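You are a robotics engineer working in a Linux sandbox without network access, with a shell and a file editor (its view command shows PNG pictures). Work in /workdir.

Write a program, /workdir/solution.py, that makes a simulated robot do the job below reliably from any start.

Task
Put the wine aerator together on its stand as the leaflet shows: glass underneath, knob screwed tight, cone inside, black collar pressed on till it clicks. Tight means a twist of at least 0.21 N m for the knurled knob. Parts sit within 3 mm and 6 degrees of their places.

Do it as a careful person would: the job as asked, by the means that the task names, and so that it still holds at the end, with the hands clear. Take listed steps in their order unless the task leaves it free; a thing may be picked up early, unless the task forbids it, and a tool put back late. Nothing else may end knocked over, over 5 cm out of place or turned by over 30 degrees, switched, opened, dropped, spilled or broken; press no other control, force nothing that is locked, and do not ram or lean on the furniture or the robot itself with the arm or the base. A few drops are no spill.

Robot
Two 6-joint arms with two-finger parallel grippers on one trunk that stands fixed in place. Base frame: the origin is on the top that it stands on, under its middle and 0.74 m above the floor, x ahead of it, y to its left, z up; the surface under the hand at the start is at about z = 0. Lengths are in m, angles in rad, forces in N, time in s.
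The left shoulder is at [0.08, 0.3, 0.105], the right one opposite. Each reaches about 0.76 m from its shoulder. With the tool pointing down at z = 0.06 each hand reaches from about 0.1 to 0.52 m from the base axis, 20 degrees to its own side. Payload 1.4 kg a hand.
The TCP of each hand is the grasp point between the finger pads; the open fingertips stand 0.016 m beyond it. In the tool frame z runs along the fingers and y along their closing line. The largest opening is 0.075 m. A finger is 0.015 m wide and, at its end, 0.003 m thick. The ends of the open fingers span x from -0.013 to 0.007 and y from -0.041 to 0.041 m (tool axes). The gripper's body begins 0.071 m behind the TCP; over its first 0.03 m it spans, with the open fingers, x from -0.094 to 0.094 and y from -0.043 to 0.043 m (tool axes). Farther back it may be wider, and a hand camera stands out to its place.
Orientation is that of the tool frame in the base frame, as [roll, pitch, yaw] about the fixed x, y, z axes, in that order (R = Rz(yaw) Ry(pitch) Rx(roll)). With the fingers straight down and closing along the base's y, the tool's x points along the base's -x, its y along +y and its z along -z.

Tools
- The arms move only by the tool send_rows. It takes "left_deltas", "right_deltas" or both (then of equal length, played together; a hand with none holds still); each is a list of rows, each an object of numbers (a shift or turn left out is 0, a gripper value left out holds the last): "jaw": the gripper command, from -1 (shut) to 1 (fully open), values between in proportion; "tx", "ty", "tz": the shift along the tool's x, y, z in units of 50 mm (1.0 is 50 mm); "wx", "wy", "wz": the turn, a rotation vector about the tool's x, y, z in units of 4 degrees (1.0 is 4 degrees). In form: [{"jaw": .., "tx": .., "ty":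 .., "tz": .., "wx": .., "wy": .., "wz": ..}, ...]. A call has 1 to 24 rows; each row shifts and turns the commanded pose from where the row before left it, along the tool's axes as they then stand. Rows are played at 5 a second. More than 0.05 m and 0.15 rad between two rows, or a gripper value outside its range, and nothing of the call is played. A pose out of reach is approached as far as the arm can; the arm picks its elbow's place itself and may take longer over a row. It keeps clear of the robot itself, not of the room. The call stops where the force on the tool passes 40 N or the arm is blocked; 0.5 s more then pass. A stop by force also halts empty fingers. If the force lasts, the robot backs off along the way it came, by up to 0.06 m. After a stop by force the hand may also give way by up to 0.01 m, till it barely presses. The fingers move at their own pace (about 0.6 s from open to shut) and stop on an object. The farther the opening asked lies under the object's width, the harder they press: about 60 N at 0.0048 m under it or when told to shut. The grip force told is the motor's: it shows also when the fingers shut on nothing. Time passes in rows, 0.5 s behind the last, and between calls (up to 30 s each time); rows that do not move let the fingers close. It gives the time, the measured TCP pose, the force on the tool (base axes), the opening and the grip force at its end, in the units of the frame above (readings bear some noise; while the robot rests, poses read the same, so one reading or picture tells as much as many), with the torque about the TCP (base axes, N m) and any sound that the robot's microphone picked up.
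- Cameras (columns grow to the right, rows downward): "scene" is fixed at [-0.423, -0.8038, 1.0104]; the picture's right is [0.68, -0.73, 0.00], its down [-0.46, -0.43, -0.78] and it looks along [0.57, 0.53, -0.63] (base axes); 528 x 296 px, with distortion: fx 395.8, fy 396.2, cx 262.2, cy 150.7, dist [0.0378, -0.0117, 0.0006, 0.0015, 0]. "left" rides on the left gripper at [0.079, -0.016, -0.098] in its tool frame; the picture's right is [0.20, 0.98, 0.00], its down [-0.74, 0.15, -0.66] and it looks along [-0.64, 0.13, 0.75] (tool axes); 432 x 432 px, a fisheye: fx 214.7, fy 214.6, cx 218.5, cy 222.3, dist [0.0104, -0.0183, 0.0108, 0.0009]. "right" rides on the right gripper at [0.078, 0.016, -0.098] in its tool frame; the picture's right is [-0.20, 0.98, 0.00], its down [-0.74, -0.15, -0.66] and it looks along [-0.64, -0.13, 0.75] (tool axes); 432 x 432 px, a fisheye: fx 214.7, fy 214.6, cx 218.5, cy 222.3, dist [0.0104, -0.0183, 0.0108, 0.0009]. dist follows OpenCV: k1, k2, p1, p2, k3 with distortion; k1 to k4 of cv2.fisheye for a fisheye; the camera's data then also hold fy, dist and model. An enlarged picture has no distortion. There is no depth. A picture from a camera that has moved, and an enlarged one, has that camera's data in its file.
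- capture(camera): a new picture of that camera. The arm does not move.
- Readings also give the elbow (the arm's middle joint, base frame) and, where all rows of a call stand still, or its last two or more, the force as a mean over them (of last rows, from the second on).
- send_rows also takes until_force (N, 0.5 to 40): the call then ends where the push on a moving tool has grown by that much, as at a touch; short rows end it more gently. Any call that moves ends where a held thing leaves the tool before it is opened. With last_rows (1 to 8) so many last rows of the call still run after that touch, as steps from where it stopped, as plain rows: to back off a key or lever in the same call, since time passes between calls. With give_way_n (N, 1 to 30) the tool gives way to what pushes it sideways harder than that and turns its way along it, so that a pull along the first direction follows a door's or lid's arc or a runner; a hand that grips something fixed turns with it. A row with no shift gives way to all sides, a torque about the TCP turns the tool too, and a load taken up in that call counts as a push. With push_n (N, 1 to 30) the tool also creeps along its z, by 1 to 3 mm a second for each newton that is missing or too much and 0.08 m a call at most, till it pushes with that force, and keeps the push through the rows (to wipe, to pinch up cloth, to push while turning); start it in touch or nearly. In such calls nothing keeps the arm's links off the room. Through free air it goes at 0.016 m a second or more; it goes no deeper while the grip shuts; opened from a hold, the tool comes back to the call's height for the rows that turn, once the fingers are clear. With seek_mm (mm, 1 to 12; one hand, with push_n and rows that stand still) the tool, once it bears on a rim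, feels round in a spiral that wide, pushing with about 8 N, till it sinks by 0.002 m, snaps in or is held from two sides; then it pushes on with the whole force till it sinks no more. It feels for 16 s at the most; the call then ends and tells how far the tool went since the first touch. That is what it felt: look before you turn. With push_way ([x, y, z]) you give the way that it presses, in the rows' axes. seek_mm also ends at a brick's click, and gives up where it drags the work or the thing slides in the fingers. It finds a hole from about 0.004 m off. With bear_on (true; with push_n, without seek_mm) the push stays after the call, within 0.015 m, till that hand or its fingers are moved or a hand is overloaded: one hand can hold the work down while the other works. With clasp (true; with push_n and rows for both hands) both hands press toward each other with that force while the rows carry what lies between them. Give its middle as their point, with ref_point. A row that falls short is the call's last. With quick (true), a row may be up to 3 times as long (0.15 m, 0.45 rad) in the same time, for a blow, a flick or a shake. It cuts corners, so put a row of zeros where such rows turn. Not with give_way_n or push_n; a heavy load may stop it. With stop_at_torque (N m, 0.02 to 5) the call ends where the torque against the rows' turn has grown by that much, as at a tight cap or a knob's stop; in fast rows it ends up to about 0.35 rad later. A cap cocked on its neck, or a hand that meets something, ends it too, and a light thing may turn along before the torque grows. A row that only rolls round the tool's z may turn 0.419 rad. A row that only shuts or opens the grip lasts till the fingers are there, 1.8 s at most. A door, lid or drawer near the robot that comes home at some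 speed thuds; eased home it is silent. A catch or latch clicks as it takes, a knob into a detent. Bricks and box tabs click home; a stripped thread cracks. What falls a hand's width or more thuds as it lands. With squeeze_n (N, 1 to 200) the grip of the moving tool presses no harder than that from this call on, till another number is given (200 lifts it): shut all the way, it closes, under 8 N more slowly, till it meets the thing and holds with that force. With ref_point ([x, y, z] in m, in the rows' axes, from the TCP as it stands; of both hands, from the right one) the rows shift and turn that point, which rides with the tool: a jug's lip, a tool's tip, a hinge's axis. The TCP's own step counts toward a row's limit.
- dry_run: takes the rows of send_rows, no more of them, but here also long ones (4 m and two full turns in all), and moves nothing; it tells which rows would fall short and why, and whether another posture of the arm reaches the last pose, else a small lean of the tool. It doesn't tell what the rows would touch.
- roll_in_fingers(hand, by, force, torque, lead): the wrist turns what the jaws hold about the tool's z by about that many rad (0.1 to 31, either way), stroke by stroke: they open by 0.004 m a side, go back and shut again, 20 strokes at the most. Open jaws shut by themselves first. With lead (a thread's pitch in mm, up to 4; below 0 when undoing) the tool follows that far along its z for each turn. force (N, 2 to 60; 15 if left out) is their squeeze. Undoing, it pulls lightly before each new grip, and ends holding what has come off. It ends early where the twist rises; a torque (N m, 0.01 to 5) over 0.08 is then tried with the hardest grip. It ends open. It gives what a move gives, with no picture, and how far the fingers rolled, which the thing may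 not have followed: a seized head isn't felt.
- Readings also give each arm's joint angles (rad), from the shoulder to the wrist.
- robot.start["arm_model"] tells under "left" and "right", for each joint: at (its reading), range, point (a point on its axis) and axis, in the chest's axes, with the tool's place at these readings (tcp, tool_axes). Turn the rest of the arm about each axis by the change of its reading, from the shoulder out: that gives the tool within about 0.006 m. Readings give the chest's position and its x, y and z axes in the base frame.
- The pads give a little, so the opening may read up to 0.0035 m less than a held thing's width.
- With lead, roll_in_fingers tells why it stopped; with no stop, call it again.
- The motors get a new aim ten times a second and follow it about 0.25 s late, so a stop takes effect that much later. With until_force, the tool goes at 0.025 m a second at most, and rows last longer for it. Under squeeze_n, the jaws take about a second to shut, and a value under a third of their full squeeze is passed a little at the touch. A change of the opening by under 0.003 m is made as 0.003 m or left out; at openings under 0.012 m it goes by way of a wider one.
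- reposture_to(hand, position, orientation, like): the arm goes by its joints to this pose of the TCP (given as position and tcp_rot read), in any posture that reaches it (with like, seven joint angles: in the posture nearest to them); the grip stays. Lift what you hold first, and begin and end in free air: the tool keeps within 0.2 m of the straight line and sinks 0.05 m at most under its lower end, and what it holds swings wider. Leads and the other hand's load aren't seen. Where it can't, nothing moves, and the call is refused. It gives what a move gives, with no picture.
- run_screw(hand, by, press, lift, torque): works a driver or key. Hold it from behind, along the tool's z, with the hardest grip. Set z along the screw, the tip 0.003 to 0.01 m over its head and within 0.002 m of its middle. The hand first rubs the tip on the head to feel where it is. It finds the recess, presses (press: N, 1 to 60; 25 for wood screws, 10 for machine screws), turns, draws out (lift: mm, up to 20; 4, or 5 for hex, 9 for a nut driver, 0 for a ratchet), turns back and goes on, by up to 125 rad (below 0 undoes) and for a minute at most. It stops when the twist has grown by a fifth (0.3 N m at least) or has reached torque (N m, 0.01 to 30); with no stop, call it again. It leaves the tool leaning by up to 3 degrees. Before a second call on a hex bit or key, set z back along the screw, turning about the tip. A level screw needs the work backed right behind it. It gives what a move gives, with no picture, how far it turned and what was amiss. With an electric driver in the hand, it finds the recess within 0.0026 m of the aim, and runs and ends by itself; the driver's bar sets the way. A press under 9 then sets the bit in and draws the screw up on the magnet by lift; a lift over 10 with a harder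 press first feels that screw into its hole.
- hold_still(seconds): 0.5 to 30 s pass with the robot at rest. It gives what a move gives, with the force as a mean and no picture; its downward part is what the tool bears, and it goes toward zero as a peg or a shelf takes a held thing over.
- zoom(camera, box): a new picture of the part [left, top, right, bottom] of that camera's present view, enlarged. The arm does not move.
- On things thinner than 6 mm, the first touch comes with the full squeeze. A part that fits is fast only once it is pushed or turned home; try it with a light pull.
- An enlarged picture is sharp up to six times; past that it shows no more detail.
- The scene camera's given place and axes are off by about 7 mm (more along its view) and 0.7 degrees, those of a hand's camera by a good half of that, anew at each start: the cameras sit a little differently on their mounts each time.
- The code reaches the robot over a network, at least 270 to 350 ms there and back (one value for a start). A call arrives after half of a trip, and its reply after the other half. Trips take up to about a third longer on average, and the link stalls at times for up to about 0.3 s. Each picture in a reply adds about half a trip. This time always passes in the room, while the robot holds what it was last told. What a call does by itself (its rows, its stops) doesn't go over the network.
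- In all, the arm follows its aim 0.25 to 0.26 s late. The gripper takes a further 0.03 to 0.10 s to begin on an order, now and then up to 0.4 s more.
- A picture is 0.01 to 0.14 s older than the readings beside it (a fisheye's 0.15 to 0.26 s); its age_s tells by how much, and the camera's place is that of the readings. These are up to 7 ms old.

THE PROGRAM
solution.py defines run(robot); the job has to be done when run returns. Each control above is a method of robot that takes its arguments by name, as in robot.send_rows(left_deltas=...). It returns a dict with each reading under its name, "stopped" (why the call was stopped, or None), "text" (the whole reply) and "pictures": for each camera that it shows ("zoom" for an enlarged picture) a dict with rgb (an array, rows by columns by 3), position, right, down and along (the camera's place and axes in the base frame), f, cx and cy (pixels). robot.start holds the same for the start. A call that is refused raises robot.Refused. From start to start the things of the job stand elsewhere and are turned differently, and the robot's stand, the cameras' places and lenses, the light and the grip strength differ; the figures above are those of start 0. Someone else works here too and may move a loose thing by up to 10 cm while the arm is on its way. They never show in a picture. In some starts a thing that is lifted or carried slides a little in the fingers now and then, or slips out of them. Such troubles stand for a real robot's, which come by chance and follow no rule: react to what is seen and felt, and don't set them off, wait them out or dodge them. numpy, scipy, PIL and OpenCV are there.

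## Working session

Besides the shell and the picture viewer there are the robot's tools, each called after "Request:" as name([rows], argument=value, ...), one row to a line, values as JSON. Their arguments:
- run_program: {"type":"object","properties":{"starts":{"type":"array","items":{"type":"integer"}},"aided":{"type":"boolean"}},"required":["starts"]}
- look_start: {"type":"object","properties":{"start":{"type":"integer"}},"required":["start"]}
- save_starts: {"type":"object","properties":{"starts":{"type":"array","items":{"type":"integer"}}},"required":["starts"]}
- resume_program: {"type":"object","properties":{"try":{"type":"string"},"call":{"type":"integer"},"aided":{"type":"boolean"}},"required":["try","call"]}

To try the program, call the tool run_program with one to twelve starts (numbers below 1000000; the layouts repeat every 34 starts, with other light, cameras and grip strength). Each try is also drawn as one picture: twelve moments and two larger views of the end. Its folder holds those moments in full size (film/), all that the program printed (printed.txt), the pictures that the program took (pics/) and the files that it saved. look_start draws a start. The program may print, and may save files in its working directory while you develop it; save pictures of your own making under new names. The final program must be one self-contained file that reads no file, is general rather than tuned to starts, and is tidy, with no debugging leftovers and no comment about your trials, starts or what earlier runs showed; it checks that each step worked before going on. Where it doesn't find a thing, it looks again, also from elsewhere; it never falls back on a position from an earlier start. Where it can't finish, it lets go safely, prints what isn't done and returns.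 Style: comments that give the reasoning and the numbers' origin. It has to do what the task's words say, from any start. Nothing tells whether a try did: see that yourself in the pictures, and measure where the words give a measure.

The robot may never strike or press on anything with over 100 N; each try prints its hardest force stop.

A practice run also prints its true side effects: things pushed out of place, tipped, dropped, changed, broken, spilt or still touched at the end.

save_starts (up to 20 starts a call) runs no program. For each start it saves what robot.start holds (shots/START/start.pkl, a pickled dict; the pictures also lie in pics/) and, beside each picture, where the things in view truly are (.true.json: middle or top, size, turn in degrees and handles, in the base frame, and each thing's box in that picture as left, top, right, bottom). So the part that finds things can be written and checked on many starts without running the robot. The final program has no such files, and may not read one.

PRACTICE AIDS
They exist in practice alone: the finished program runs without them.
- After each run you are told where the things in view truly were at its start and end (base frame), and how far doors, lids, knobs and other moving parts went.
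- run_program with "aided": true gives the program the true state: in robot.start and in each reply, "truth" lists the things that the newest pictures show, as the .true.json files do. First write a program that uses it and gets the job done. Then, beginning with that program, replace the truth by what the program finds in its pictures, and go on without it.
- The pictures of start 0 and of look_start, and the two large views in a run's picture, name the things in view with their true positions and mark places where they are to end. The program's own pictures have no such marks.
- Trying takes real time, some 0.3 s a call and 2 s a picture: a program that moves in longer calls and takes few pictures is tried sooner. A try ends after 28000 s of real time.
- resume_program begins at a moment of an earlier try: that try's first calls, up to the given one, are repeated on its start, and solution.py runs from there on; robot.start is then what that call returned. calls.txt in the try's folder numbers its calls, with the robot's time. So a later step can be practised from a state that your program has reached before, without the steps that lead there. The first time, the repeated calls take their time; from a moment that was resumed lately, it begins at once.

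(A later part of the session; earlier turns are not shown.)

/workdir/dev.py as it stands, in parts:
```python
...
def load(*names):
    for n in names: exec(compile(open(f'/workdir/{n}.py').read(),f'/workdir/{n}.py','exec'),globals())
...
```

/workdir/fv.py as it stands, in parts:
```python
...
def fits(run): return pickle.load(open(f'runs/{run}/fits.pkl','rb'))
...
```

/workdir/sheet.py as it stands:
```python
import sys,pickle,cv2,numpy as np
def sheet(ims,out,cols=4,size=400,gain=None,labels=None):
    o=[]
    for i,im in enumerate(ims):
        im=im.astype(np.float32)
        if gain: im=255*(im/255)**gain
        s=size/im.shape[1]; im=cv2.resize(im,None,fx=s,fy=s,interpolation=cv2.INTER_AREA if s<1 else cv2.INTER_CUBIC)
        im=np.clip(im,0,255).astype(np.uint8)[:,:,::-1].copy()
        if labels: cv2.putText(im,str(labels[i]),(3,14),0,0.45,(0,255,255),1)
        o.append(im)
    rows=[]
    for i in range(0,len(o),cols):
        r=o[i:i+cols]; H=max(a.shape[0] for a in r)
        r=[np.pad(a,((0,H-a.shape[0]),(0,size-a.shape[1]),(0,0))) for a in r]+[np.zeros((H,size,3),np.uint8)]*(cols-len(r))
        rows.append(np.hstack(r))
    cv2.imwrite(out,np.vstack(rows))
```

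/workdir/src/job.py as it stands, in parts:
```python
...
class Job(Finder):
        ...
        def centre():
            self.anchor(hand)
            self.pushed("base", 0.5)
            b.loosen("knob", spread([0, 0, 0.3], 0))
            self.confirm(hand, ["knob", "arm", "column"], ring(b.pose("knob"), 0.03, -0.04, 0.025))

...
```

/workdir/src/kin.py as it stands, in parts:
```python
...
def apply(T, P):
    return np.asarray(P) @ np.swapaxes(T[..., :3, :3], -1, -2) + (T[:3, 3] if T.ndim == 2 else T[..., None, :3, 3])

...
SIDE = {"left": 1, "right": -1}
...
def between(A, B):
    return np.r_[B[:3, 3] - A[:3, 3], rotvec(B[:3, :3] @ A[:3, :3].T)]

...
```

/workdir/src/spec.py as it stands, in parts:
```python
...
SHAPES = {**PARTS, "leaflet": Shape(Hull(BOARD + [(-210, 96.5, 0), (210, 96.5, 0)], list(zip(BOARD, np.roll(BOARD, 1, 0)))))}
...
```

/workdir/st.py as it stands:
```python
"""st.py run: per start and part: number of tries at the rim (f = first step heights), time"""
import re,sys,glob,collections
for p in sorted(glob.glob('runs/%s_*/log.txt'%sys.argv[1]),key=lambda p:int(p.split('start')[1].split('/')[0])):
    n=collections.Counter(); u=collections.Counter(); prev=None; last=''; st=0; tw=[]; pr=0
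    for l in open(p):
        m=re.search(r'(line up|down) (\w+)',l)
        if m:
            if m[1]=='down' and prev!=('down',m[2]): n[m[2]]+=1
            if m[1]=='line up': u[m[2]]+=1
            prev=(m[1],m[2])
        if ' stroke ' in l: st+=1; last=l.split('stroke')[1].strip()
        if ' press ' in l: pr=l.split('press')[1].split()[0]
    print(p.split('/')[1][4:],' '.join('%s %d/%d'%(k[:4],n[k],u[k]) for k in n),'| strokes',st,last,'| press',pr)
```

Request:
run_program(starts=[12,13,14,15,16,17,18,19,20,21,22,23], aided=true)

```text
start 12: the program ran to its end; ended at 1681 s after 709 calls; force stops 0; side effects: none; picture: runs/040_start12/film.png
truly, at the start (base frame, m): slate base middle [0.327, 0.168, 0.03], turned 1.0 degrees; drip dish middle [0.412, 0.641, 0.009], turned 94.0 degrees; small tasting glass middle [0.265, 0.01, 0.037], turned 166.0 degrees; square column middle [0.254, 0.511, 0.01], turned 90.0 degrees; wooden arm middle [0.358, 0.409, 0.008], turned -35.0 degrees; aerator body middle [0.257, 0.274, 0.043], turned -74.0 degrees; spreader cone middle [0.153, -0.106, 0.023], turned -106.0 degrees; sediment sieve middle [0.16, 0.271, 0.012], turned 121.0 degrees; knurled knob middle [0.082, 0.468, 0.011], turned 160.0 degrees; pouring collar middle [0.227, 0.371, 0.022], turned 107.0 degrees; wine aerator leaflet middle [0.626, 0.602, 0.133], turned -100.0 degrees
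truly, at the end (base frame, m): slate base middle [0.327, 0.166, 0.03], turned 0.0 degrees; drip dish middle [0.368, 0.166, 0.029], turned -113.0 degrees; small tasting glass middle [0.37, 0.164, 0.061], turned -172.0 degrees; square column middle [0.278, 0.167, 0.1], turned -90.0 degrees; wooden arm middle [0.327, 0.166, 0.158], turned -1.0 degrees; aerator body middle [0.368, 0.166, 0.159], turned -62.0 degrees; sediment sieve middle [0.368, 0.166, 0.237], turned -165.0 degrees; knurled knob middle [0.278, 0.167, 0.178], turned -9.0 degrees; pouring collar middle [0.368, 0.166, 0.216], turned 126.0 degrees
The aerator is put together.
709 1679s cpu 111 DONE 9 ['glass 4mm 0deg', 'knob 3mm 1deg']

start 13: the program ran to its end; ended at 120 s after 106 calls; force stops 0; side effects: none; picture: runs/040_start13/film.png
truly, at the start (base frame, m): slate base middle [0.331, 0.032, 0.03], turned -40.0 degrees; drip dish middle [0.029, 0.157, 0.009], turned 104.0 degrees; small tasting glass middle [0.46, -0.213, 0.037], turned -37.0 degrees; square column middle [0.231, 0.246, 0.01], turned 91.0 degrees; wooden arm middle [0.352, 0.31, 0.008], turned 60.0 degrees; aerator body middle [0.365, -0.165, 0.043], turned 52.0 degrees; spreader cone middle [0.253, -0.286, 0.023], turned -70.0 degrees; knurled knob middle [0.152, 0.039, 0.011], turned -129.0 degrees; pouring collar middle [0.442, -0.34, 0.022], turned 36.0 degrees; wine aerator leaflet middle [0.555, 0.239, 0.133], turned -89.0 degrees
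truly, at the end (base frame, m): slate base middle [0.331, 0.032, 0.03], turned -40.0 degrees; drip dish middle [0.029, 0.157, 0.009], turned 104.0 degrees; small tasting glass middle [0.46, -0.213, 0.037], turned -37.0 degrees; square column middle [0.231, 0.246, 0.01], turned 91.0 degrees; wooden arm middle [0.352, 0.31, 0.008], turned 60.0 degrees; aerator body middle [0.365, -0.165, 0.043], turned 52.0 degrees; spreader cone middle [0.253, -0.286, 0.023], turned -70.0 degrees; sediment sieve middle [0.214, -0.133, 0.012], turned 96.0 degrees; knurled knob middle [0.152, 0.039, 0.011], turned -129.0 degrees; pouring collar middle [0.442, -0.34, 0.022], turned 36.0 degrees
Trouble: no way is found to bring the dish to its place
Trouble: no way is found to bring the dish to its place
Trouble: no way is found to bring the dish to its place
Trouble: no way is found to bring the dish to its place
Not done: dish, glass, column, arm, knob, body, cone, collar, sieve.
106  119s cpu  33 DONE 0 ['dish 366mm 0deg', 'glass 241mm 0deg', 'column 211mm 90deg', 'arm 316mm 0deg', 'knob 218mm 0deg', 'body

start 14: the program ran to its end; ended at 1660 s after 668 calls; force stops 0; side effects: none; picture: runs/040_start14/film.png
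truly, at the start (base frame, m): slate base middle [0.324, -0.088, 0.03], turned -173.0 degrees; drip dish middle [0.43, 0.216, 0.009], turned -43.0 degrees; small tasting glass middle [0.236, -0.294, 0.037], turned -103.0 degrees; square column middle [0.185, 0.012, 0.01], turned 99.0 degrees; wooden arm middle [0.358, 0.084, 0.008], turned -61.0 degrees; aerator body middle [0.351, -0.38, 0.043], turned -6.0 degrees; spreader cone middle [0.39, -0.252, 0.023], turned 62.0 degrees; sediment sieve middle [0.13, -0.13, 0.012], turned 56.0 degrees; knurled knob middle [0.35, 0.277, 0.011], turned -70.0 degrees; pouring collar middle [0.212, -0.465, 0.022], turned -46.0 degrees; wine aerator leaflet middle [0.623, 0.102, 0.133], turned -88.0 degrees
truly, at the end (base frame, m): slate base middle [0.324, -0.088, 0.03], turned -173.0 degrees; drip dish middle [0.284, -0.093, 0.029], turned -93.0 degrees; small tasting glass middle [0.284, -0.094, 0.061], turned -148.0 degrees; square column middle [0.373, -0.081, 0.1], turned 97.0 degrees; wooden arm middle [0.324, -0.087, 0.158], turned -173.0 degrees; aerator body middle [0.283, -0.092, 0.159], turned 46.0 degrees; sediment sieve middle [0.283, -0.092, 0.237], turned 80.0 degrees; knurled knob middle [0.372, -0.081, 0.178], turned -98.0 degrees; pouring collar middle [0.283, -0.092, 0.216], turned 81.0 degrees
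Trouble: the glass is not where it was
The aerator is put together.
668 1658s cpu 109 DONE 9 ['knob 3mm 1deg']

start 15: the program ran to its end; ended at 1713 s after 717 calls; force stops 0; side effects: none; picture: runs/040_start15/film.png
truly, at the start (base frame, m): slate base middle [0.295, -0.1, 0.03], turned -90.0 degrees; drip dish middle [0.393, 0.132, 0.009], turned 59.0 degrees; small tasting glass middle [0.408, -0.134, 0.037], turned 35.0 degrees; square column middle [0.27, 0.174, 0.01], turned 106.0 degrees; wooden arm middle [0.128, 0.099, 0.008], turned -9.0 degrees; aerator body middle [0.201, -0.311, 0.043], turned 40.0 degrees; spreader cone middle [0.376, -0.235, 0.023], turned -72.0 degrees; sediment sieve middle [0.522, -0.1, 0.012], turned -74.0 degrees; knurled knob middle [0.19, 0.013, 0.011], turned -87.0 degrees; pouring collar middle [0.151, -0.141, 0.022], turned 146.0 degrees; wine aerator leaflet middle [0.577, 0.189, 0.133], turned -84.0 degrees
truly, at the end (base frame, m): slate base middle [0.295, -0.1, 0.03], turned -90.0 degrees; drip dish middle [0.295, -0.141, 0.029], turned 161.0 degrees; small tasting glass middle [0.295, -0.142, 0.061], turned 4.0 degrees; square column middle [0.295, -0.05, 0.1], turned -90.0 degrees; wooden arm middle [0.295, -0.1, 0.158], turned -90.0 degrees; aerator body middle [0.295, -0.141, 0.159], turned 80.0 degrees; sediment sieve middle [0.296, -0.142, 0.237], turned -70.0 degrees; knurled knob middle [0.295, -0.051, 0.178], turned -121.0 degrees; pouring collar middle [0.295, -0.142, 0.216], turned 180.0 degrees
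The aerator is put together.
717 1711s cpu 141 DONE 9 ['knob 3mm 1deg']

start 16: the program ran to its end; ended at 1643 s after 710 calls; force stops 0; side effects: none; picture: runs/040_start16/film.png
truly, at the start (base frame, m): slate base middle [0.308, 0.02, 0.03], turned -1.0 degrees; drip dish middle [0.44, 0.39, 0.009], turned 154.0 degrees; small tasting glass middle [0.485, -0.124, 0.037], turned -158.0 degrees; square column middle [0.293, 0.345, 0.01], turned 53.0 degrees; wooden arm middle [0.124, 0.147, 0.008], turned 60.0 degrees; aerator body middle [0.355, -0.18, 0.043], turned -144.0 degrees; spreader cone middle [0.157, 0.002, 0.023], turned -128.0 degrees; sediment sieve middle [0.282, -0.294, 0.012], turned 180.0 degrees; knurled knob middle [0.34, 0.222, 0.011], turned 120.0 degrees; pouring collar middle [0.471, 0.064, 0.022], turned -24.0 degrees; wine aerator leaflet middle [0.637, 0.321, 0.133], turned -86.0 degrees
truly, at the end (base frame, m): slate base middle [0.308, 0.02, 0.03], turned -1.0 degrees; drip dish middle [0.348, 0.02, 0.029], turned 101.0 degrees; small tasting glass middle [0.348, 0.02, 0.061], turned -114.0 degrees; square column middle [0.259, 0.022, 0.1], turned -91.0 degrees; wooden arm middle [0.308, 0.02, 0.158], turned -2.0 degrees; aerator body middle [0.349, 0.019, 0.159], turned -125.0 degrees; sediment sieve middle [0.349, 0.019, 0.237], turned -154.0 degrees; knurled knob middle [0.259, 0.021, 0.178], turned 99.0 degrees; pouring collar middle [0.349, 0.019, 0.216], turned -41.0 degrees
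Trouble: the knob is not where it was
The aerator is put together.
710 1642s cpu 115 DONE 9 ['column 3mm 1deg', 'knob 3mm 1deg']

start 17: the program ran to its end; ended at 1577 s after 647 calls; force stops 0; side effects: none; picture: runs/040_start17/film.png
truly, at the start (base frame, m): slate base middle [0.193, -0.09, 0.03], turned -4.0 degrees; drip dish middle [0.412, -0.135, 0.009], turned 59.0 degrees; small tasting glass middle [0.442, 0.037, 0.037], turned 156.0 degrees; square column middle [0.325, 0.06, 0.01], turned 55.0 degrees; wooden arm middle [0.105, 0.137, 0.008], turned -125.0 degrees; aerator body middle [0.423, -0.461, 0.043], turned 70.0 degrees; spreader cone middle [0.132, -0.484, 0.023], turned 179.0 degrees; sediment sieve middle [0.272, -0.281, 0.012], turned -156.0 degrees; knurled knob middle [0.351, 0.196, 0.011], turned 96.0 degrees; pouring collar middle [0.438, -0.265, 0.022], turned 72.0 degrees; wine aerator leaflet middle [0.625, 0.182, 0.133], turned -80.0 degrees
truly, at the end (base frame, m): slate base middle [0.193, -0.089, 0.03], turned -4.0 degrees; drip dish middle [0.233, -0.093, 0.029], turned 80.0 degrees; small tasting glass middle [0.235, -0.094, 0.061], turned 126.0 degrees; square column middle [0.144, -0.087, 0.1], turned -94.0 degrees; wooden arm middle [0.193, -0.09, 0.158], turned -4.0 degrees; aerator body middle [0.234, -0.093, 0.159], turned 139.0 degrees; sediment sieve middle [0.234, -0.094, 0.237], turned -178.0 degrees; knurled knob middle [0.144, -0.087, 0.178], turned 16.0 degrees; pouring collar middle [0.234, -0.094, 0.216], turned 109.0 degrees; wine aerator leaflet middle [0.625, 0.182, 0.133], turned -80.0 degrees
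The aerator is put together.
647 1575s cpu 107 DONE 9 ['glass 3mm 0deg', 'column 3mm 1deg', 'knob 3mm 1deg', 'collar 3mm 1deg', 'sieve 3mm 1deg']

start 18: the program ran to its end; ended at 1675 s after 694 calls; force stops 0; side effects: none; picture: runs/040_start18/film.png
truly, at the start (base frame, m): slate base middle [0.475, -0.467, 0.03], turned 89.0 degrees; drip dish middle [0.182, -0.421, 0.009], turned 75.0 degrees; small tasting glass middle [0.342, 0.047, 0.037], turned 65.0 degrees; square column middle [0.333, -0.483, 0.01], turned -87.0 degrees; wooden arm middle [0.163, -0.551, 0.008], turned -21.0 degrees; aerator body middle [0.446, -0.214, 0.043], turned -24.0 degrees; spreader cone middle [0.247, 0.053, 0.023], turned 120.0 degrees; sediment sieve middle [0.218, -0.064, 0.012], turned 16.0 degrees; knurled knob middle [0.35, -0.256, 0.011], turned 101.0 degrees; pouring collar middle [0.156, -0.229, 0.022], turned 152.0 degrees; wine aerator leaflet middle [-0.07, -0.593, 0.133], turned 94.0 degrees
truly, at the end (base frame, m): slate base middle [0.475, -0.467, 0.03], turned 89.0 degrees; drip dish middle [0.475, -0.427, 0.029], turned 141.0 degrees; small tasting glass middle [0.474, -0.427, 0.061], turned -11.0 degrees; square column middle [0.474, -0.516, 0.1], turned -1.0 degrees; wooden arm middle [0.476, -0.467, 0.158], turned 88.0 degrees; aerator body middle [0.477, -0.426, 0.159], turned -59.0 degrees; sediment sieve middle [0.476, -0.425, 0.237], turned -47.0 degrees; knurled knob middle [0.474, -0.516, 0.178], turned 59.0 degrees; pouring collar middle [0.477, -0.426, 0.216], turned -146.0 degrees; wine aerator leaflet middle [-0.07, -0.593, 0.133], turned 94.0 degrees
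The aerator is put together.
694 1674s cpu 130 DONE 9 ['knob 3mm 1deg']

start 19: the program ran to its end; ended at 1686 s after 705 calls; force stops 0; side effects: none; picture: runs/040_start19/film.png
truly, at the start (base frame, m): slate base middle [0.288, -0.212, 0.03], turned -81.0 degrees; drip dish middle [0.409, -0.071, 0.009], turned -85.0 degrees; small tasting glass middle [0.302, -0.454, 0.037], turned 111.0 degrees; square column middle [0.275, 0.02, 0.01], turned 104.0 degrees; wooden arm middle [0.108, -0.136, 0.008], turned -49.0 degrees; aerator body middle [0.213, -0.368, 0.043], turned 114.0 degrees; spreader cone middle [0.135, -0.52, 0.023], turned -65.0 degrees; sediment sieve middle [0.485, -0.189, 0.012], turned 97.0 degrees; knurled knob middle [0.313, 0.213, 0.011], turned -22.0 degrees; pouring collar middle [0.49, -0.401, 0.022], turned -94.0 degrees; wine aerator leaflet middle [0.595, 0.136, 0.133], turned -101.0 degrees
truly, at the end (base frame, m): slate base middle [0.291, -0.209, 0.03], turned -78.0 degrees; drip dish middle [0.3, -0.247, 0.029], turned -73.0 degrees; small tasting glass middle [0.302, -0.247, 0.061], turned -113.0 degrees; square column middle [0.281, -0.16, 0.1], turned -78.0 degrees; wooden arm middle [0.291, -0.209, 0.158], turned -79.0 degrees; aerator body middle [0.299, -0.249, 0.159], turned 103.0 degrees; sediment sieve middle [0.299, -0.249, 0.237], turned 132.0 degrees; knurled knob middle [0.281, -0.161, 0.178], turned -59.0 degrees; pouring collar middle [0.299, -0.249, 0.216], turned -58.0 degrees; wine aerator leaflet middle [0.595, 0.136, 0.133], turned -101.0 degrees
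Trouble: the right arm stopped: stopped in row 7 (right hand): the held thing left the tool; the commanded pose is now the measure
The aerator is put together.
705 1684s cpu 111 DONE 9 ['glass 3mm 0deg', 'knob 3mm 1deg']

start 20: the program ran to its end; ended at 1632 s after 691 calls; force stops 0; side effects: none; picture: runs/040_start20/film.png
truly, at the start (base frame, m): slate base middle [0.22, -0.088, 0.03], turned 27.0 degrees; drip dish middle [0.366, 0.148, 0.009], turned 21.0 degrees; small tasting glass middle [0.232, -0.238, 0.037], turned 58.0 degrees; square column middle [0.24, 0.128, 0.01], turned 85.0 degrees; wooden arm middle [0.148, 0.109, 0.008], turned 55.0 degrees; aerator body middle [0.467, -0.106, 0.043], turned 177.0 degrees; spreader cone middle [0.395, -0.219, 0.023], turned -83.0 degrees; sediment sieve middle [0.372, -0.345, 0.012], turned -129.0 degrees; knurled knob middle [0.439, 0.008, 0.011], turned -9.0 degrees; pouring collar middle [0.537, -0.255, 0.022], turned 19.0 degrees; wine aerator leaflet middle [0.622, 0.206, 0.133], turned -96.0 degrees
truly, at the end (base frame, m): slate base middle [0.22, -0.088, 0.03], turned 27.0 degrees; drip dish middle [0.256, -0.071, 0.029], turned -20.0 degrees; small tasting glass middle [0.255, -0.071, 0.061], turned 47.0 degrees; square column middle [0.176, -0.111, 0.1], turned -63.0 degrees; wooden arm middle [0.221, -0.089, 0.158], turned 26.0 degrees; aerator body middle [0.258, -0.072, 0.159], turned 160.0 degrees; sediment sieve middle [0.259, -0.071, 0.237], turned -75.0 degrees; knurled knob middle [0.177, -0.11, 0.178], turned -54.0 degrees; pouring collar middle [0.258, -0.071, 0.216], turned 57.0 degrees; wine aerator leaflet middle [0.622, 0.206, 0.133], turned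 -96.0 degrees
The aerator is put together.
691 1630s cpu 120 DONE 9 ['knob 3mm 1deg', 'body 3mm 1deg', 'cone 3mm 1deg', 'collar 3mm 1deg', 'sieve 4mm 1deg']

start 21: the program ran to its end; ended at 1647 s after 704 calls; force stops 0; side effects: none; picture: runs/040_start21/film.png
truly, at the start (base frame, m): slate base middle [0.301, 0.012, 0.03], turned 81.0 degrees; drip dish middle [0.14, 0.145, 0.009], turned 150.0 degrees; small tasting glass middle [0.432, -0.068, 0.037], turned 92.0 degrees; square column middle [0.243, 0.278, 0.01], turned 82.0 degrees; wooden arm middle [0.391, 0.209, 0.008], turned -84.0 degrees; aerator body middle [0.149, -0.135, 0.043], turned -98.0 degrees; spreader cone middle [0.537, -0.168, 0.023], turned 68.0 degrees; sediment sieve middle [0.382, -0.352, 0.012], turned -35.0 degrees; knurled knob middle [0.149, -0.036, 0.011], turned -152.0 degrees; pouring collar middle [0.204, -0.358, 0.022], turned -10.0 degrees; wine aerator leaflet middle [0.592, 0.33, 0.133], turned -74.0 degrees
truly, at the end (base frame, m): slate base middle [0.301, 0.012, 0.03], turned 81.0 degrees; drip dish middle [0.308, 0.052, 0.029], turned 119.0 degrees; small tasting glass middle [0.31, 0.054, 0.061], turned 113.0 degrees; square column middle [0.293, -0.037, 0.1], turned -9.0 degrees; wooden arm middle [0.302, 0.012, 0.158], turned 80.0 degrees; aerator body middle [0.308, 0.052, 0.159], turned -67.0 degrees; sediment sieve middle [0.308, 0.053, 0.237], turned 19.0 degrees; knurled knob middle [0.293, -0.036, 0.178], turned -121.0 degrees; pouring collar middle [0.308, 0.053, 0.216], turned 129.0 degrees; wine aerator leaflet middle [0.592, 0.33, 0.133], turned -74.0 degrees
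Trouble: the knob is not where it was
Trouble: the left arm stopped: stopped in row 4 (left hand): the held thing left the tool; the commanded pose is now the measured 
The aerator is put together.
704 1645s cpu 122 DONE 9 ['glass 4mm 0deg', 'knob 3mm 1deg']

start 22: the program ran to its end; ended at 1797 s after 797 calls; force stops 0; side effects: none; picture: runs/040_start22/film.png
truly, at the start (base frame, m): slate base middle [0.221, 0.003, 0.03], turned 132.0 degrees; drip dish middle [0.381, 0.152, 0.009], turned -132.0 degrees; small tasting glass middle [0.279, -0.202, 0.037], turned -96.0 degrees; square column middle [0.272, 0.279, 0.01], turned 109.0 degrees; wooden arm middle [0.53, -0.021, 0.008], turned -29.0 degrees; aerator body middle [0.395, -0.165, 0.043], turned 85.0 degrees; spreader cone middle [0.399, 0.022, 0.023], turned -16.0 degrees; sediment sieve middle [0.495, -0.148, 0.012], turned 48.0 degrees; knurled knob middle [0.19, 0.148, 0.011], turned -101.0 degrees; pouring collar middle [0.275, -0.291, 0.022], turned -119.0 degrees; wine aerator leaflet middle [0.603, 0.285, 0.133], turned -100.0 degrees
truly, at the end (base frame, m): slate base middle [0.221, 0.003, 0.03], turned 132.0 degrees; drip dish middle [0.194, 0.032, 0.029], turned -173.0 degrees; small tasting glass middle [0.194, 0.032, 0.061], turned -83.0 degrees; square column middle [0.254, -0.034, 0.1], turned -48.0 degrees; wooden arm middle [0.221, 0.003, 0.158], turned 131.0 degrees; aerator body middle [0.194, 0.034, 0.159], turned 131.0 degrees; sediment sieve middle [0.194, 0.035, 0.237], turned 101.0 degrees; knurled knob middle [0.253, -0.034, 0.178], turned -100.0 degrees; pouring collar middle [0.194, 0.035, 0.216], turned 25.0 degrees
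Trouble: the column is not where it was
Trouble: the left arm stopped: stopped in row 5 (left hand): the held thing left the tool; the commanded pose is now the measured 
The aerator is put together.
797 1796s cpu 141 DONE 9 ['knob 3mm 1deg', 'collar 3mm 1deg']

start 23: the program ran to its end; ended at 1929 s after 1579 calls; force stops 0; side effects: none; picture: runs/040_start23/film.png
truly, at the start (base frame, m): slate base middle [0.348, -0.109, 0.03], turned -90.0 degrees; drip dish middle [0.407, 0.156, 0.009], turned -170.0 degrees; small tasting glass middle [0.383, -0.558, 0.037], turned 122.0 degrees; square column middle [0.288, 0.153, 0.01], turned 74.0 degrees; wooden arm middle [0.15, 0.159, 0.008], turned -69.0 degrees; aerator body middle [0.322, -0.353, 0.043], turned -19.0 degrees; spreader cone middle [0.255, -0.312, 0.023], turned 12.0 degrees; sediment sieve middle [0.534, -0.239, 0.012], turned -83.0 degrees; knurled knob middle [0.131, -0.025, 0.011], turned 108.0 degrees; pouring collar middle [0.113, -0.13, 0.022], turned -52.0 degrees; wine aerator leaflet middle [0.598, 0.067, 0.133], turned -84.0 degrees
truly, at the end (base frame, m): slate base middle [0.348, -0.109, 0.03], turned -90.0 degrees; drip dish middle [0.348, -0.149, 0.029], turned -77.0 degrees; small tasting glass middle [0.348, -0.148, 0.061], turned 179.0 degrees; square column middle [0.422, 0.06, 0.01], turned 99.0 degrees; wooden arm middle [0.15, 0.159, 0.008], turned -69.0 degrees; aerator body middle [0.322, -0.353, 0.043], turned -19.0 degrees; spreader cone middle [0.255, -0.312, 0.023], turned 12.0 degrees; sediment sieve middle [0.534, -0.239, 0.012], turned -83.0 degrees; knurled knob middle [0.131, -0.025, 0.011], turned 108.0 degrees; pouring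 collar middle [0.113, -0.13, 0.022], turned -52.0 degrees
Trouble: the column is not where it was
Trouble: the column is not where it was
Trouble: not found: column
Trouble: not found: column
Not done: column, arm, knob, body, cone, collar, sieve.
1579 1928s cpu 633 DONE 2 ['column 165mm 90deg', 'arm 364mm 0deg', 'knob 274mm 0deg', 'body 235mm 0deg', 'cone 252mm 0deg', 'colla
```

```bash
cd /workdir
python st.py 040; grep -v "  fit[0-9]" runs/040_start23/log.txt | cut -c1-200 | sed -n 1,120p | grep -v "sighted scene\|line up\| down " | head -90
```

```text
start12 dish 1/3 glas 1/3 colu 1/3 arm 1/2 knob 1/3 body 1/4 cone 1/2 coll 1/3 siev 1/3 | strokes 23 True 145.6 43 0.35 | press 20
start13  | strokes 0  | press 0
start14 dish 1/2 glas 1/3 colu 1/1 arm 1/3 knob 1/2 body 1/1 cone 1/1 coll 1/2 siev 1/2 | strokes 23 True 146.4 13 0.37 | press 16
start15 dish 1/3 glas 1/3 colu 1/4 arm 1/5 knob 1/3 body 1/3 cone 1/2 coll 2/8 siev 1/3 | strokes 23 True 146.0 33 0.32 | press 12
start16 dish 1/3 glas 1/1 colu 1/4 arm 1/3 knob 1/2 body 1/2 cone 1/1 coll 1/2 siev 1/2 | strokes 22 True 146.0 -47 0.38 | press 12
start17 dish 1/2 glas 2/4 colu 1/5 arm 1/2 knob 3/7 body 1/1 cone 1/4 coll 1/4 siev 1/1 | strokes 22 True 146.2 -47 0.49 | press 20
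start18 dish 1/1 glas 1/3 colu 1/3 arm 1/5 knob 1/3 body 1/1 cone 1/2 coll 1/4 siev 1/4 | strokes 24 True 145.7 23 0.33 | press 12
start19 dish 1/1 glas 1/2 colu 1/4 arm 1/5 knob 1/2 body 1/3 cone 1/2 coll 1/3 siev 1/2 | strokes 22 True 146.3 -37 0.35 | press 24
start20 dish 1/2 glas 2/7 colu 1/3 arm 1/2 knob 1/1 body 1/2 cone 1/2 coll 1/6 siev 1/2 | strokes 22 True 145.4 -37 0.35 | press 24
start21 dish 1/3 glas 1/1 colu 1/4 arm 1/3 knob 1/1 body 1/1 cone 1/1 coll 1/2 siev 1/2 | strokes 22 True 146.5 -37 0.4 | press 20
start22 dish 1/1 glas 2/2 colu 1/2 arm 1/4 knob 1/3 body 1/3 cone 1/1 coll 1/5 siev 1/2 | strokes 22 True 145.5 -37 0.35 | press 12
start23 dish 1/6 glas 1/2 | strokes 0  | press 0
  2    0s cpu   1 scan scene ['base', 'dish', 'glass', 'column', 'arm', 'knob', 'body', 'cone', 'collar', 'sieve', 'leaflet']
 38    0s cpu  16 scan left ['glass']
 45    0s cpu  17 sighted left glass [0.628 0.29 ] [(0.02, 'glass')]
 46    0s cpu  17 sighted left glass [0.667 0.328] [(0.01, 'glass')]
 47    0s cpu  17 sighted left glass [0.336 0.166] [(0.06, 'glass')]
 47    0s cpu  17 scan right ['glass']
 54    0s cpu  18 sighted right glass [ 0.382 -0.566] [(0.27, 'glass')]
 55    0s cpu  19 sighted right glass [ 0.641 -0.709] [(0.04, 'glass')]
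 56    0s cpu  19 sighted right glass [ 0.602 -0.663] [(0.03, 'glass')]
 56    0s cpu  19 FOUND base None [-0. -2.  2.] tilt 0/0
 56    0s cpu  19 FOUND dish None [-0. -3. -1.] tilt 0/0
 56    0s cpu  19 FOUND glass None [-0. -5. -0.] tilt 0/0
 56    0s cpu  19 FOUND column None [-0. -3.  0.] tilt 90/90
 56    0s cpu  19 FOUND arm None [-0. -3.  0.] tilt 0/0
 56    0s cpu  19 FOUND knob None [ 0. -3.  0.] tilt 0/0
 56    0s cpu  19 FOUND body None [-1. -2. -0.] tilt 0/0
 56    0s cpu  19 FOUND cone None [-0. -1. -1.] tilt 0/0
 56    0s cpu  19 FOUND collar None [ 1. -2.  0.] tilt 0/0
 56    0s cpu  19 FOUND sieve None [-1. -2. -0.] tilt 0/0
 56    0s cpu  19 FOUND leaflet None [14. -2. -0.] tilt 0/0
 56    0s cpu  24 plan dish 4.9 left False
103  169s cpu  32 seated? dish [ 0.5 -0.1 -0.1] [-0.1  0.3 -0. ]
103  169s cpu  33 plan glass 1.6 right False
140  266s cpu  38 seated? glass [-0.8 -0.1 -0.5] [ 0.1  0.  -0. ]
140  266s cpu  38 plan column 4.2 left False
   MOVED 148 column [0.288, 0.153, 0.01] -> [0.235, 0.083, 0.01] 74.0 47.0 tilt 90
Trouble: the column is not where it was
152  304s cpu  39 scan scene ['column']
160  304s cpu  41 scan left ['column']
167  304s cpu  42 sighted left column [0.274 0.202] [(0.11, 'column')]
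168  304s cpu  42 sighted left column [0.226 0.04 ] [(0.12, 'column')]
169  304s cpu  42 sighted left column [0.267 0.164] [(0.09, 'column')]
173  331s cpu  43 scan scene ['column']
196  331s cpu  49 scan left ['column']
205  331s cpu  50 sighted left column [0.795 0.312] [(0.09, 'column')]
206  331s cpu  51 sighted left column [0.784 0.439] [(0.07, 'column')]
207  331s cpu  51 sighted left column [0.79  0.501] [(0.08, 'column')]
209  367s cpu  52 scan scene ['column']
231  367s cpu  58 scan right ['column']
242  367s cpu  61 sighted right column [0.261 0.157] [(0.44, 'column'), (0.17, 'column'), (0.17, 'column')]
243  367s cpu  61 sighted right column [0.227 0.016] [(0.19, 'column'), (0.46, 'column'), (0.46, 'column')]
244  367s cpu  62 sighted right column [-0.049  0.391] [(0.13, 'column')]
244  367s cpu  62 FOUND column None [ 7. -1. -0.] tilt 90/90
244  367s cpu  62 plan column 4.7 left False
Trouble: the column is not where it was
258  432s cpu  63 scan scene ['column']
268  432s cpu  65 scan left ['column']
275  432s cpu  67 sighted left column [0.261 0.144] [(0.08, 'column')]
276  432s cpu  67 sighted left column [0.227 0.007] [(0.06, 'column')]
   MOVED 280 column [0.234, 0.082, 0.025] -> [0.212, 0.034, 0.201] -114.0 -54.0 tilt 69
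   MOVED 282 column [0.211, 0.035, 0.201] -> [0.33, 0.159, 0.214] -54.0 -58.0 tilt 70
283  464s cpu  68 scan scene ['column']
305  464s cpu  77 scan left ['column']
314  464s cpu  80 sighted left column [0.795 0.312] [(0.1, 'column')]
315  464s cpu  80 sighted left column [0.784 0.457] [(0.08, 'column')]
316  464s cpu  81 sighted left column [0.784 0.36 ] [(0.09, 'column')]
321  507s cpu  82 scan scene ['column']
343  507s cpu  95 scan right ['column']
354  507s cpu  98 sighted right column [0.124 0.386] [(0.0, 'column')]
355  507s cpu  98 sighted right column [0.484 0.09 ] [(0.08, 'column')]
356  507s cpu  98 sighted right column [ 0.493 -0.008] [(0.08, 'column')]
360  549s cpu 100 scan scene ['column']
382  549s cpu 111 scan right ['column']
397  549s cpu 115 sighted right column [0.141 0.559] [(0.0, 'column')]
398  549s cpu 116 sighted right column [0.142 0.492] [(0.0, 'column')]
399  549s cpu 116 sighted right column [-0.063  0.24 ] [(0.1, 'column')]
   MOVED 403 column [0.331, 0.159, 0.215] -> [0.257, 0.076, 0.458] -58.0 -46.0 tilt 19
   MOVED 404 column [0.257, 0.076, 0.458] -> [0.047, 0.064, 0.306] -46.0 -86.0 tilt 47
   MOVED 405 column [0.047, 0.064, 0.306] -> [0.047, 0.114, 0.225] -86.0 -86.0 tilt 58
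405  605s cpu 118 scan scene ['column']
```

```bash
cd /workdir && for s in 14 16 19 21 22; do echo == $s; grep -n "Trouble\|MOVED\|FOUND\|TEXT\|scan\|plan " runs/040_start$s/log.txt | awk '/plan/{p=1} p' | cut -c1-210; done
```

```text
== 14
65: 67   56s cpu  21 plan dish 1.3 left False
90: 99  148s cpu  27 plan glass 1.1 left False
92:   MOVED 104 glass [0.236, -0.294, 0.037] -> [0.163, -0.302, 0.037] -103.0 -105.0 tilt 0
97:Trouble: the glass is not where it was
98:108  173s cpu  29 scan scene ['glass']
105:116  173s cpu  30 scan left ['glass']
116:123  173s cpu  31 FOUND glass None [ 0. -5.  0.] tilt 0/0
117:123  173s cpu  33 plan glass 6.6 right True
129:147  261s cpu  37 plan glass 0.8 left False
160:182  354s cpu  42 plan column 5.0 right False
191:222  462s cpu  50 plan arm 1.6 right False
229:264  569s cpu  57 plan knob 1.1 left False
447:525 1291s cpu  88 plan body 1.4 right False
477:558 1372s cpu  94 plan cone 1.0 right False
504:589 1448s cpu  98 plan collar 2.1 right False
528:   TEXT 620 heard: snap
533:626 1551s cpu 103 plan sieve 0.7 left False
== 16
81:102   66s cpu  31 plan dish 1.2 left False
116:139  182s cpu  39 plan glass 0.8 right False
144:171  262s cpu  44 plan column 4.9 left False
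194:220  382s cpu  53 plan arm 3.5 right False
237:265  486s cpu  60 plan knob 0.5 right False
243:Trouble: the knob is not where it was
244:275  512s cpu  62 scan scene ['knob']
247:283  512s cpu  62 FOUND knob None [12. -6.  0.] tilt 0/0
248:283  512s cpu  62 plan knob 0.5 right False
477:551 1254s cpu  90 plan body 0.6 left False
517:591 1344s cpu  97 plan cone 0.7 right False
545:627 1435s cpu 102 plan collar 0.8 left False
576:   TEXT 665 heard: snap
582:671 1551s cpu 108 plan sieve 0.8 left False
== 19
89: 99   62s cpu  25 plan dish 1.3 right False
111:130  165s cpu  30 plan glass 1.6 right False
147:165  248s cpu  37 plan column 4.2 left False
190:210  362s cpu  45 plan arm 5.3 right True
197:232  433s cpu  48 plan arm 1.7 left False
239:274  537s cpu  55 plan knob 1.3 right False
445:530 1262s cpu  84 plan body 2.4 right False
485:572 1364s cpu  90 plan cone 2.0 right False
519:608 1450s cpu  95 plan collar 2.0 right False
553:   TEXT 643 heard: snap
558:649 1558s cpu 100 plan sieve 2.5 right False
566:   TEXT 661 stopped in row 7 (right hand): the held thing left the tool; the commanded pose is now the measured one
567:Trouble: the right arm stopped: stopped in row 7 (right hand): the held thing left the tool; the commanded pose is now the measured one
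568:663 1599s cpu 103 scan scene ['sieve']
574:669 1599s cpu 104 FOUND sieve None [-7. -6. -0.] tilt 0/0
575:669 1599s cpu 104 plan sieve 2.6 right False
== 21
94: 90   63s cpu  33 plan dish 1.4 right False
126:129  184s cpu  41 plan glass 0.7 right False
159:162  259s cpu  48 plan column 4.7 right False
203:208  367s cpu  58 plan arm 4.4 left False
241:252  480s cpu  64 plan knob 0.5 left False
249:Trouble: the knob is not where it was
250:262  508s cpu  66 scan scene ['knob']
251:269  508s cpu  67 scan left ['knob']
259:274  508s cpu  68 FOUND knob None [ 2. -6.  0.] tilt 0/0
260:274  508s cpu  68 plan knob 0.9 left False
265:   TEXT 286 stopped in row 4 (left hand): the held thing left the tool; the commanded pose is now the measured one
266:Trouble: the left arm stopped: stopped in row 4 (left hand): the held thing left the tool; the commanded pose is now the measured one
267:286  544s cpu  69 scan scene ['knob']
268:291  544s cpu  70 scan left ['knob']
279:300  544s cpu  71 FOUND knob None [ 1. -6.  0.] tilt 0/0
280:300  544s cpu  72 plan knob 1.0 left False
492:548 1240s cpu  99 plan body 0.5 left False
525:588 1343s cpu 105 plan cone 0.7 right False
553:625 1441s cpu 110 plan collar 3.1 right False
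580:   TEXT 659 heard: snap
585:665 1553s cpu 115 plan sieve 1.4 right False
== 22
138:116   69s cpu  41 plan dish 1.1 left False
162:148  179s cpu  47 plan glass 1.1 left False
195:180  252s cpu  54 plan glass 0.7 right False
223:210  326s cpu  59 plan column 5.8 left False
224:   MOVED 214 column [0.272, 0.279, 0.01] -> [0.256, 0.359, 0.01] 109.0 79.0 tilt 90
231:Trouble: the column is not where it was
232:218  346s cpu  60 scan scene ['column']
237:223  346s cpu  61 scan left ['column']
246:231  346s cpu  62 FOUND column None [10. -6.  0.] tilt 90/90
247:231  346s cpu  63 plan column 4.3 left False
252:   TEXT 242 stopped in row 5 (left hand): the held thing left the tool; the commanded pose is now the measured one
253:Trouble: the left arm stopped: stopped in row 5 (left hand): the held thing left the tool; the commanded pose is now the measured one
254:242  382s cpu  64 scan scene ['column']
261:250  382s cpu  65 scan left ['column']
272:258  382s cpu  67 FOUND column None [ 9. -6. -0.] tilt 90/90
273:258  382s cpu  67 plan column 5.3 left False
314:296  478s cpu  76 plan arm 5.4 right True
321:318  555s cpu  80 plan arm 1.3 left False
366:363  659s cpu  87 plan knob 0.8 right False
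605:640 1425s cpu 116 plan body 0.6 right False
647:680 1514s cpu 123 plan cone 0.5 right False
674:711 1589s cpu 128 plan collar 1.7 right False
717:   TEXT 752 heard: snap
722:758 1708s cpu 135 plan sieve 0.7 right False
```

```bash
cd /workdir && awk '/244  367s cpu  62 plan/{p=1} p' runs/040_start23/log.txt | head -24 | cut -c1-200; sed -n 244,262p runs/040_start23/calls.txt; grep MOVED runs/040_start23/log.txt | cut -c1-130 | tail -8; ls runs/040_start23/pics | sed -n 170,190p
```

```text
244  367s cpu  62 plan column 4.7 left False
      fit136@250 left column q=0.37 m=0.6 n=283 move [ 1.5 -2.2  0.  -0.1 -0.  -0.2] vs truth [ 8. -3.  0.]
      fit137@252 left column q=0.42 m=0.7 n=311 move [ 0.3 -1.  -0.   0.   0.1 -0.1] vs truth [ 7. -2.  0.]
      fit138@254 left column q=0.44 m=0.3 n=314 move [-0.  -0.4 -0.2  0.1  0.1  0.1] vs truth [ 7. -2. -0.]
      fit139@257 left column q=0.07 m=0.9 n=167 move [-1.2 -0.3 -0.8 -0.4  0.1  0.3] vs truth [ 6. -2. 13.]
      fit140@257 left column q=0.15 m=1.9 n=167 move [ -1.4  -1.  -13.   -5.2   1.3   0.5] vs truth [ 6. -2.  8.]
      fit141@258 left column q=0.10 m=1.8 n=167 move [-1.5 -1.2 -1.  -0.3  0.   0.4] vs truth [ 6. -3. 13.]
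      fit142@258 left column q=0.13 m=2.3 n=167 move [ -1.4  -0.9 -12.9  -4.7   1.2   0.3] vs truth [ 6. -2.  7.]
Trouble: the column is not where it was
258  432s cpu  63 scan scene ['column']
      fit143@266 scene column q=0.19 m=0.5 n=232 move [ 2.6  2.8 -0.5  0.  -0.   4. ] vs truth [271. 103. -14.]
      fit144@266 scene column q=0.23 m=8.2 n=218 move [ 15.5 -16.4   0.3  -0.    0.    4.3] vs truth [272.  83. -13.]
      fit145@266 scene column q=0.23 m=15.6 n=215 move [ 15.8 -45.4   0.6  -0.    0.    4.3] vs truth [272.  83. -13.]
266  432s cpu  64 sighted scene column [0.496 0.262] [(0.25, 'column'), (0.14, 'column'), (0.14, 'column')]
      fit146@267 scene column q=0.21 m=24.1 n=217 move [27.8  3.8  0.4 -0.   0.  10.1] vs truth [272.  82. -13.]
      fit147@267 scene column q=0.21 m=2.6 n=232 move [ 1.2 -8.8  0.1 -0.  -0.  10.2] vs truth [274.  69. -13.]
      fit148@267 scene column q=0.22 m=2.9 n=232 move [ 5.2  5.1  0.1 -0.  -0.  10. ] vs truth [275.  54. -13.]
267  432s cpu  65 sighted scene column [0.486 0.081] [(0.2, 'column'), (0.12, 'column'), (0.13, 'column')]
      fit149@268 scene column q=0.19 m=22.6 n=223 move [28.2 -7.   0.2 -0.   0.   2.8] vs truth [278.  22. -13.]
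268  432s cpu  65 sighted scene column [0.493 0.032] [(0.1, 'column')]
268  432s cpu  65 scan left ['column']
      fit150@269 left base q=0.34 m=0.2 n=175 move [-0.2  0.3 -0.9  0.   0.2  0. ] vs truth [ 5. -3.  0.]
      fit151@269 left arm q=0.24 m=0.7 n=320 move [-0.8  0.4  0.7  0.   0.1  0.3] vs truth [ 7. -1.  1.]
      fit152@275 left column q=0.17 m=0.1 n=223 move [-0.6 -3.  -0.   0.   0.   1.1] vs truth [  7. -18. -15.]
244 394.9 s zoom
245 401.3 s send_rows
246 405.9 s send_rows
247 407.0 s send_rows
248 412.7 s send_rows
249 415.5 s send_rows
250 415.9 s zoom
251 420.5 s send_rows
252 420.9 s zoom
253 425.7 s send_rows
254 426.0 s zoom
255 427.6 s send_rows
256 432.5 s send_rows
257 432.9 s capture
258 433.7 s capture
259 434.5 s capture
260 435.0 s zoom
261 435.6 s zoom
262 436.1 s zoom
   MOVED 954 column [0.362, 0.276, 0.205] -> [0.119, 0.03, 0.277] 25.0 -72.0 tilt 48
   MOVED 1095 column [0.12, 0.028, 0.278] -> [0.22, 0.034, 0.21] -72.0 -81.0 tilt 65
   MOVED 1179 column [0.221, 0.032, 0.21] -> [-0.019, 0.119, 0.23] -81.0 -117.0 tilt 52
   MOVED 1302 column [-0.018, 0.119, 0.231] -> [0.318, 0.225, 0.278] -117.0 -14.0 tilt 47
   MOVED 1341 column [0.318, 0.225, 0.278] -> [0.153, -0.001, 0.209] -15.0 -93.0 tilt 63
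   MOVED 1436 column [0.151, -0.001, 0.21] -> [0.33, 0.155, 0.207] -93.0 -51.0 tilt 64
   MOVED 1558 column [0.33, 0.155, 0.208] -> [0.257, 0.073, 0.455] -51.0 -46.0 tilt 13
   MOVED 1559 column [0.257, 0.073, 0.455] -> [0.422, 0.06, 0.01] -46.0 99.0 tilt 90
1016_zoom.png
1017_zoom.json
1017_zoom.png
1018_zoom.json
1018_zoom.png
1019_zoom.json
1019_zoom.png
101_zoom.json
101_zoom.png
1020_zoom.json
1020_zoom.png
1021_zoom.json
1021_zoom.png
1022_zoom.json
1022_zoom.png
1023_zoom.json
1023_zoom.png
1024_left.json
1024_left.png
1025_left.json
1025_left.png
```

```bash
cd /workdir && export OMP_NUM_THREADS=1; python fv.py c3 040_start23 138 139 140 p142 
```

```text
(no output)
```

View /workdir/tmp/a.png

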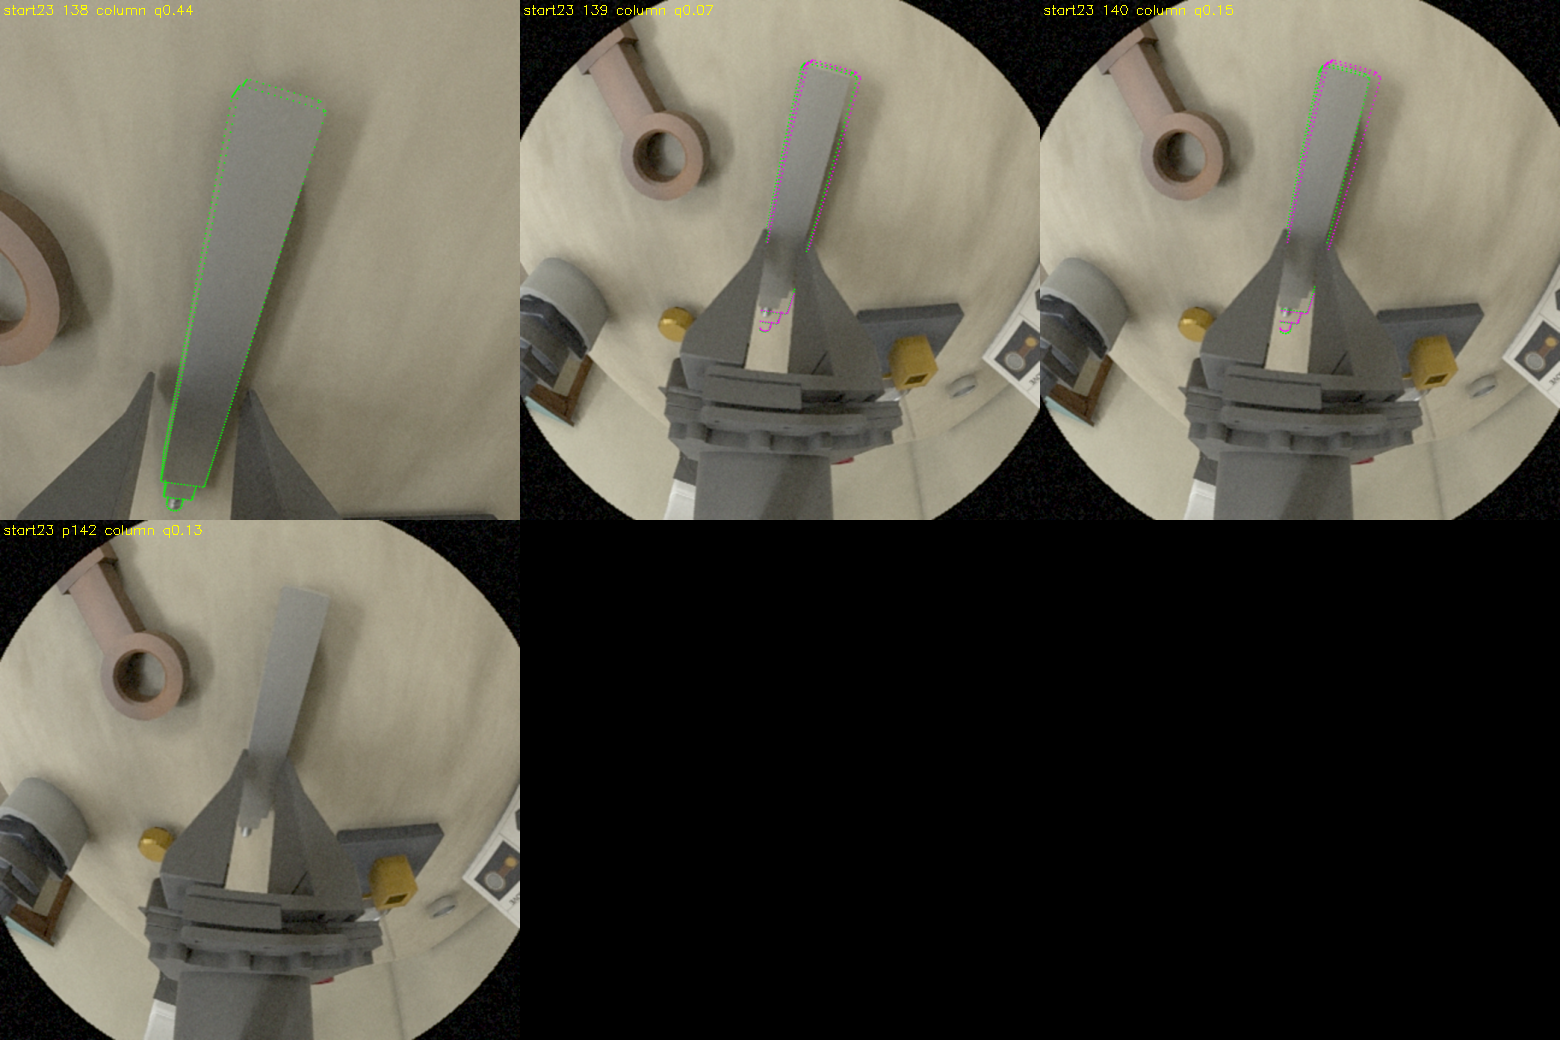

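```bash
cd /workdir && export OMP_NUM_THREADS=1; cat > t35.py <<'E'
from dev import *
import glob
for p in sorted(glob.glob('runs/%s_*/fits.pkl'%sys.argv[1])):
    F=pickle.load(open(p,'rb')); o=[]
    for i,f in enumerate(F):
        n=f['name']
        if f['parent'].get(n) in SIDE and f['view']['camera']==f['parent'][n] and f['q']>.17:
            H=f['hands'][f['parent'][n]][0]; d=between(f['T0'],f['T']); c=apply(f['T'],SHAPES[n].middle)-apply(f['T0'],SHAPES[n].middle)
            if np.linalg.norm(c)>.003 or np.linalg.norm(d[3:])>.06: o.append('%d %s q%.2f %s %s'%(i,n,f['q'],(1000*c@H[:3,:3]).round(0),np.degrees(d[3:]@H[:3,:3]).round(0)))
    print(p[5:-9],*o,sep='\n    ')
E
python t35.py 040; python t35.py 030
```

```text
040_start12
    89 glass q0.25 [-3.  1. -3.] [-2. -6.  1.]
040_start13
040_start14
    75 glass q0.28 [-2. -2. -2.] [ 0. -1.  0.]
    76 glass q0.37 [ 4.  0. -8.] [ 0. -0.  0.]
040_start15
    108 glass q0.27 [-5.  2. -1.] [-1. -5.  1.]
    156 arm q0.34 [2. 0. 3.] [ 0. -4.  0.]
    474 collar q0.60 [ 3. -1. -4.] [ 0.  0. -1.]
040_start16
040_start17
    111 glass q0.21 [-4.  2. -1.] [-2. -6.  1.]
040_start18
040_start19
040_start20
    67 glass q0.26 [3. 0. 1.] [-0. -1.  0.]
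    68 glass q0.24 [3. 1. 2.] [-0.  1.  0.]
    89 glass q0.26 [-4. -0. -8.] [-0. -1.  0.]
040_start21
040_start22
    513 sieve q0.42 [ 3. -0.  3.] [ 0.  2. -0.]
040_start23
030_start0
030_start1
    63 glass q0.31 [-5. -0. -4.] [ 0. -1. -0.]
    74 glass q0.27 [-8. -1. -7.] [-1.  3.  1.]
    94 column q0.30 [-3.  1.  4.] [1. 1. 0.]
030_start10
    276 column q0.35 [ 4. -1. -4.] [-1.  1. -0.]
030_start11
    58 glass q0.32 [ -4.   0. -10.] [ 0. -2. -0.]
030_start2
    86 glass q0.28 [-8. -2. -5.] [ 1. -4. -1.]
030_start3
    342 body q0.39 [2. 0. 4.] [-0. -1.  0.]
    446 sieve q0.36 [2. 0. 3.] [-0.  0.  0.]
030_start4
    56 glass q0.26 [-5.  2. -2.] [-1. -2.  0.]
    59 glass q0.20 [-5.  2. -1.] [-3. -7.  1.]
    68 column q0.40 [ 1. -1. -6.] [ 0. -3.  1.]
    314 column q0.49 [-1.  1.  4.] [-0.  2. -0.]
    322 column q0.41 [ 4. -1. -3.] [ 0. -2.  1.]
    548 column q0.42 [-2.  1.  2.] [-1.  2. -0.]
    776 column q0.43 [-1.  1.  3.] [-1.  2. -0.]
030_start5
    394 cone q0.36 [ 2. -0.  3.] [ 0. -0. -0.]
030_start6
    63 glass q0.30 [-2. -0. -5.] [-0. -1.  0.]
030_start7
030_start8
    80 glass q0.29 [-6. -2. -3.] [ 1. -2. -0.]
    89 column q0.41 [ 3. -1. -2.] [ 0. -2.  1.]
    101 column q0.50 [6. 1. 8.] [-0.  1. -0.]
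030_start9
    54 glass q0.22 [ 1.  0. 21.] [ 0. -1. -0.]
    117 glass q0.27 [-4. -0. -7.] [-0. -2.  0.]
    121 glass q0.25 [-4. -0. -8.] [-1. -3.  0.]
```

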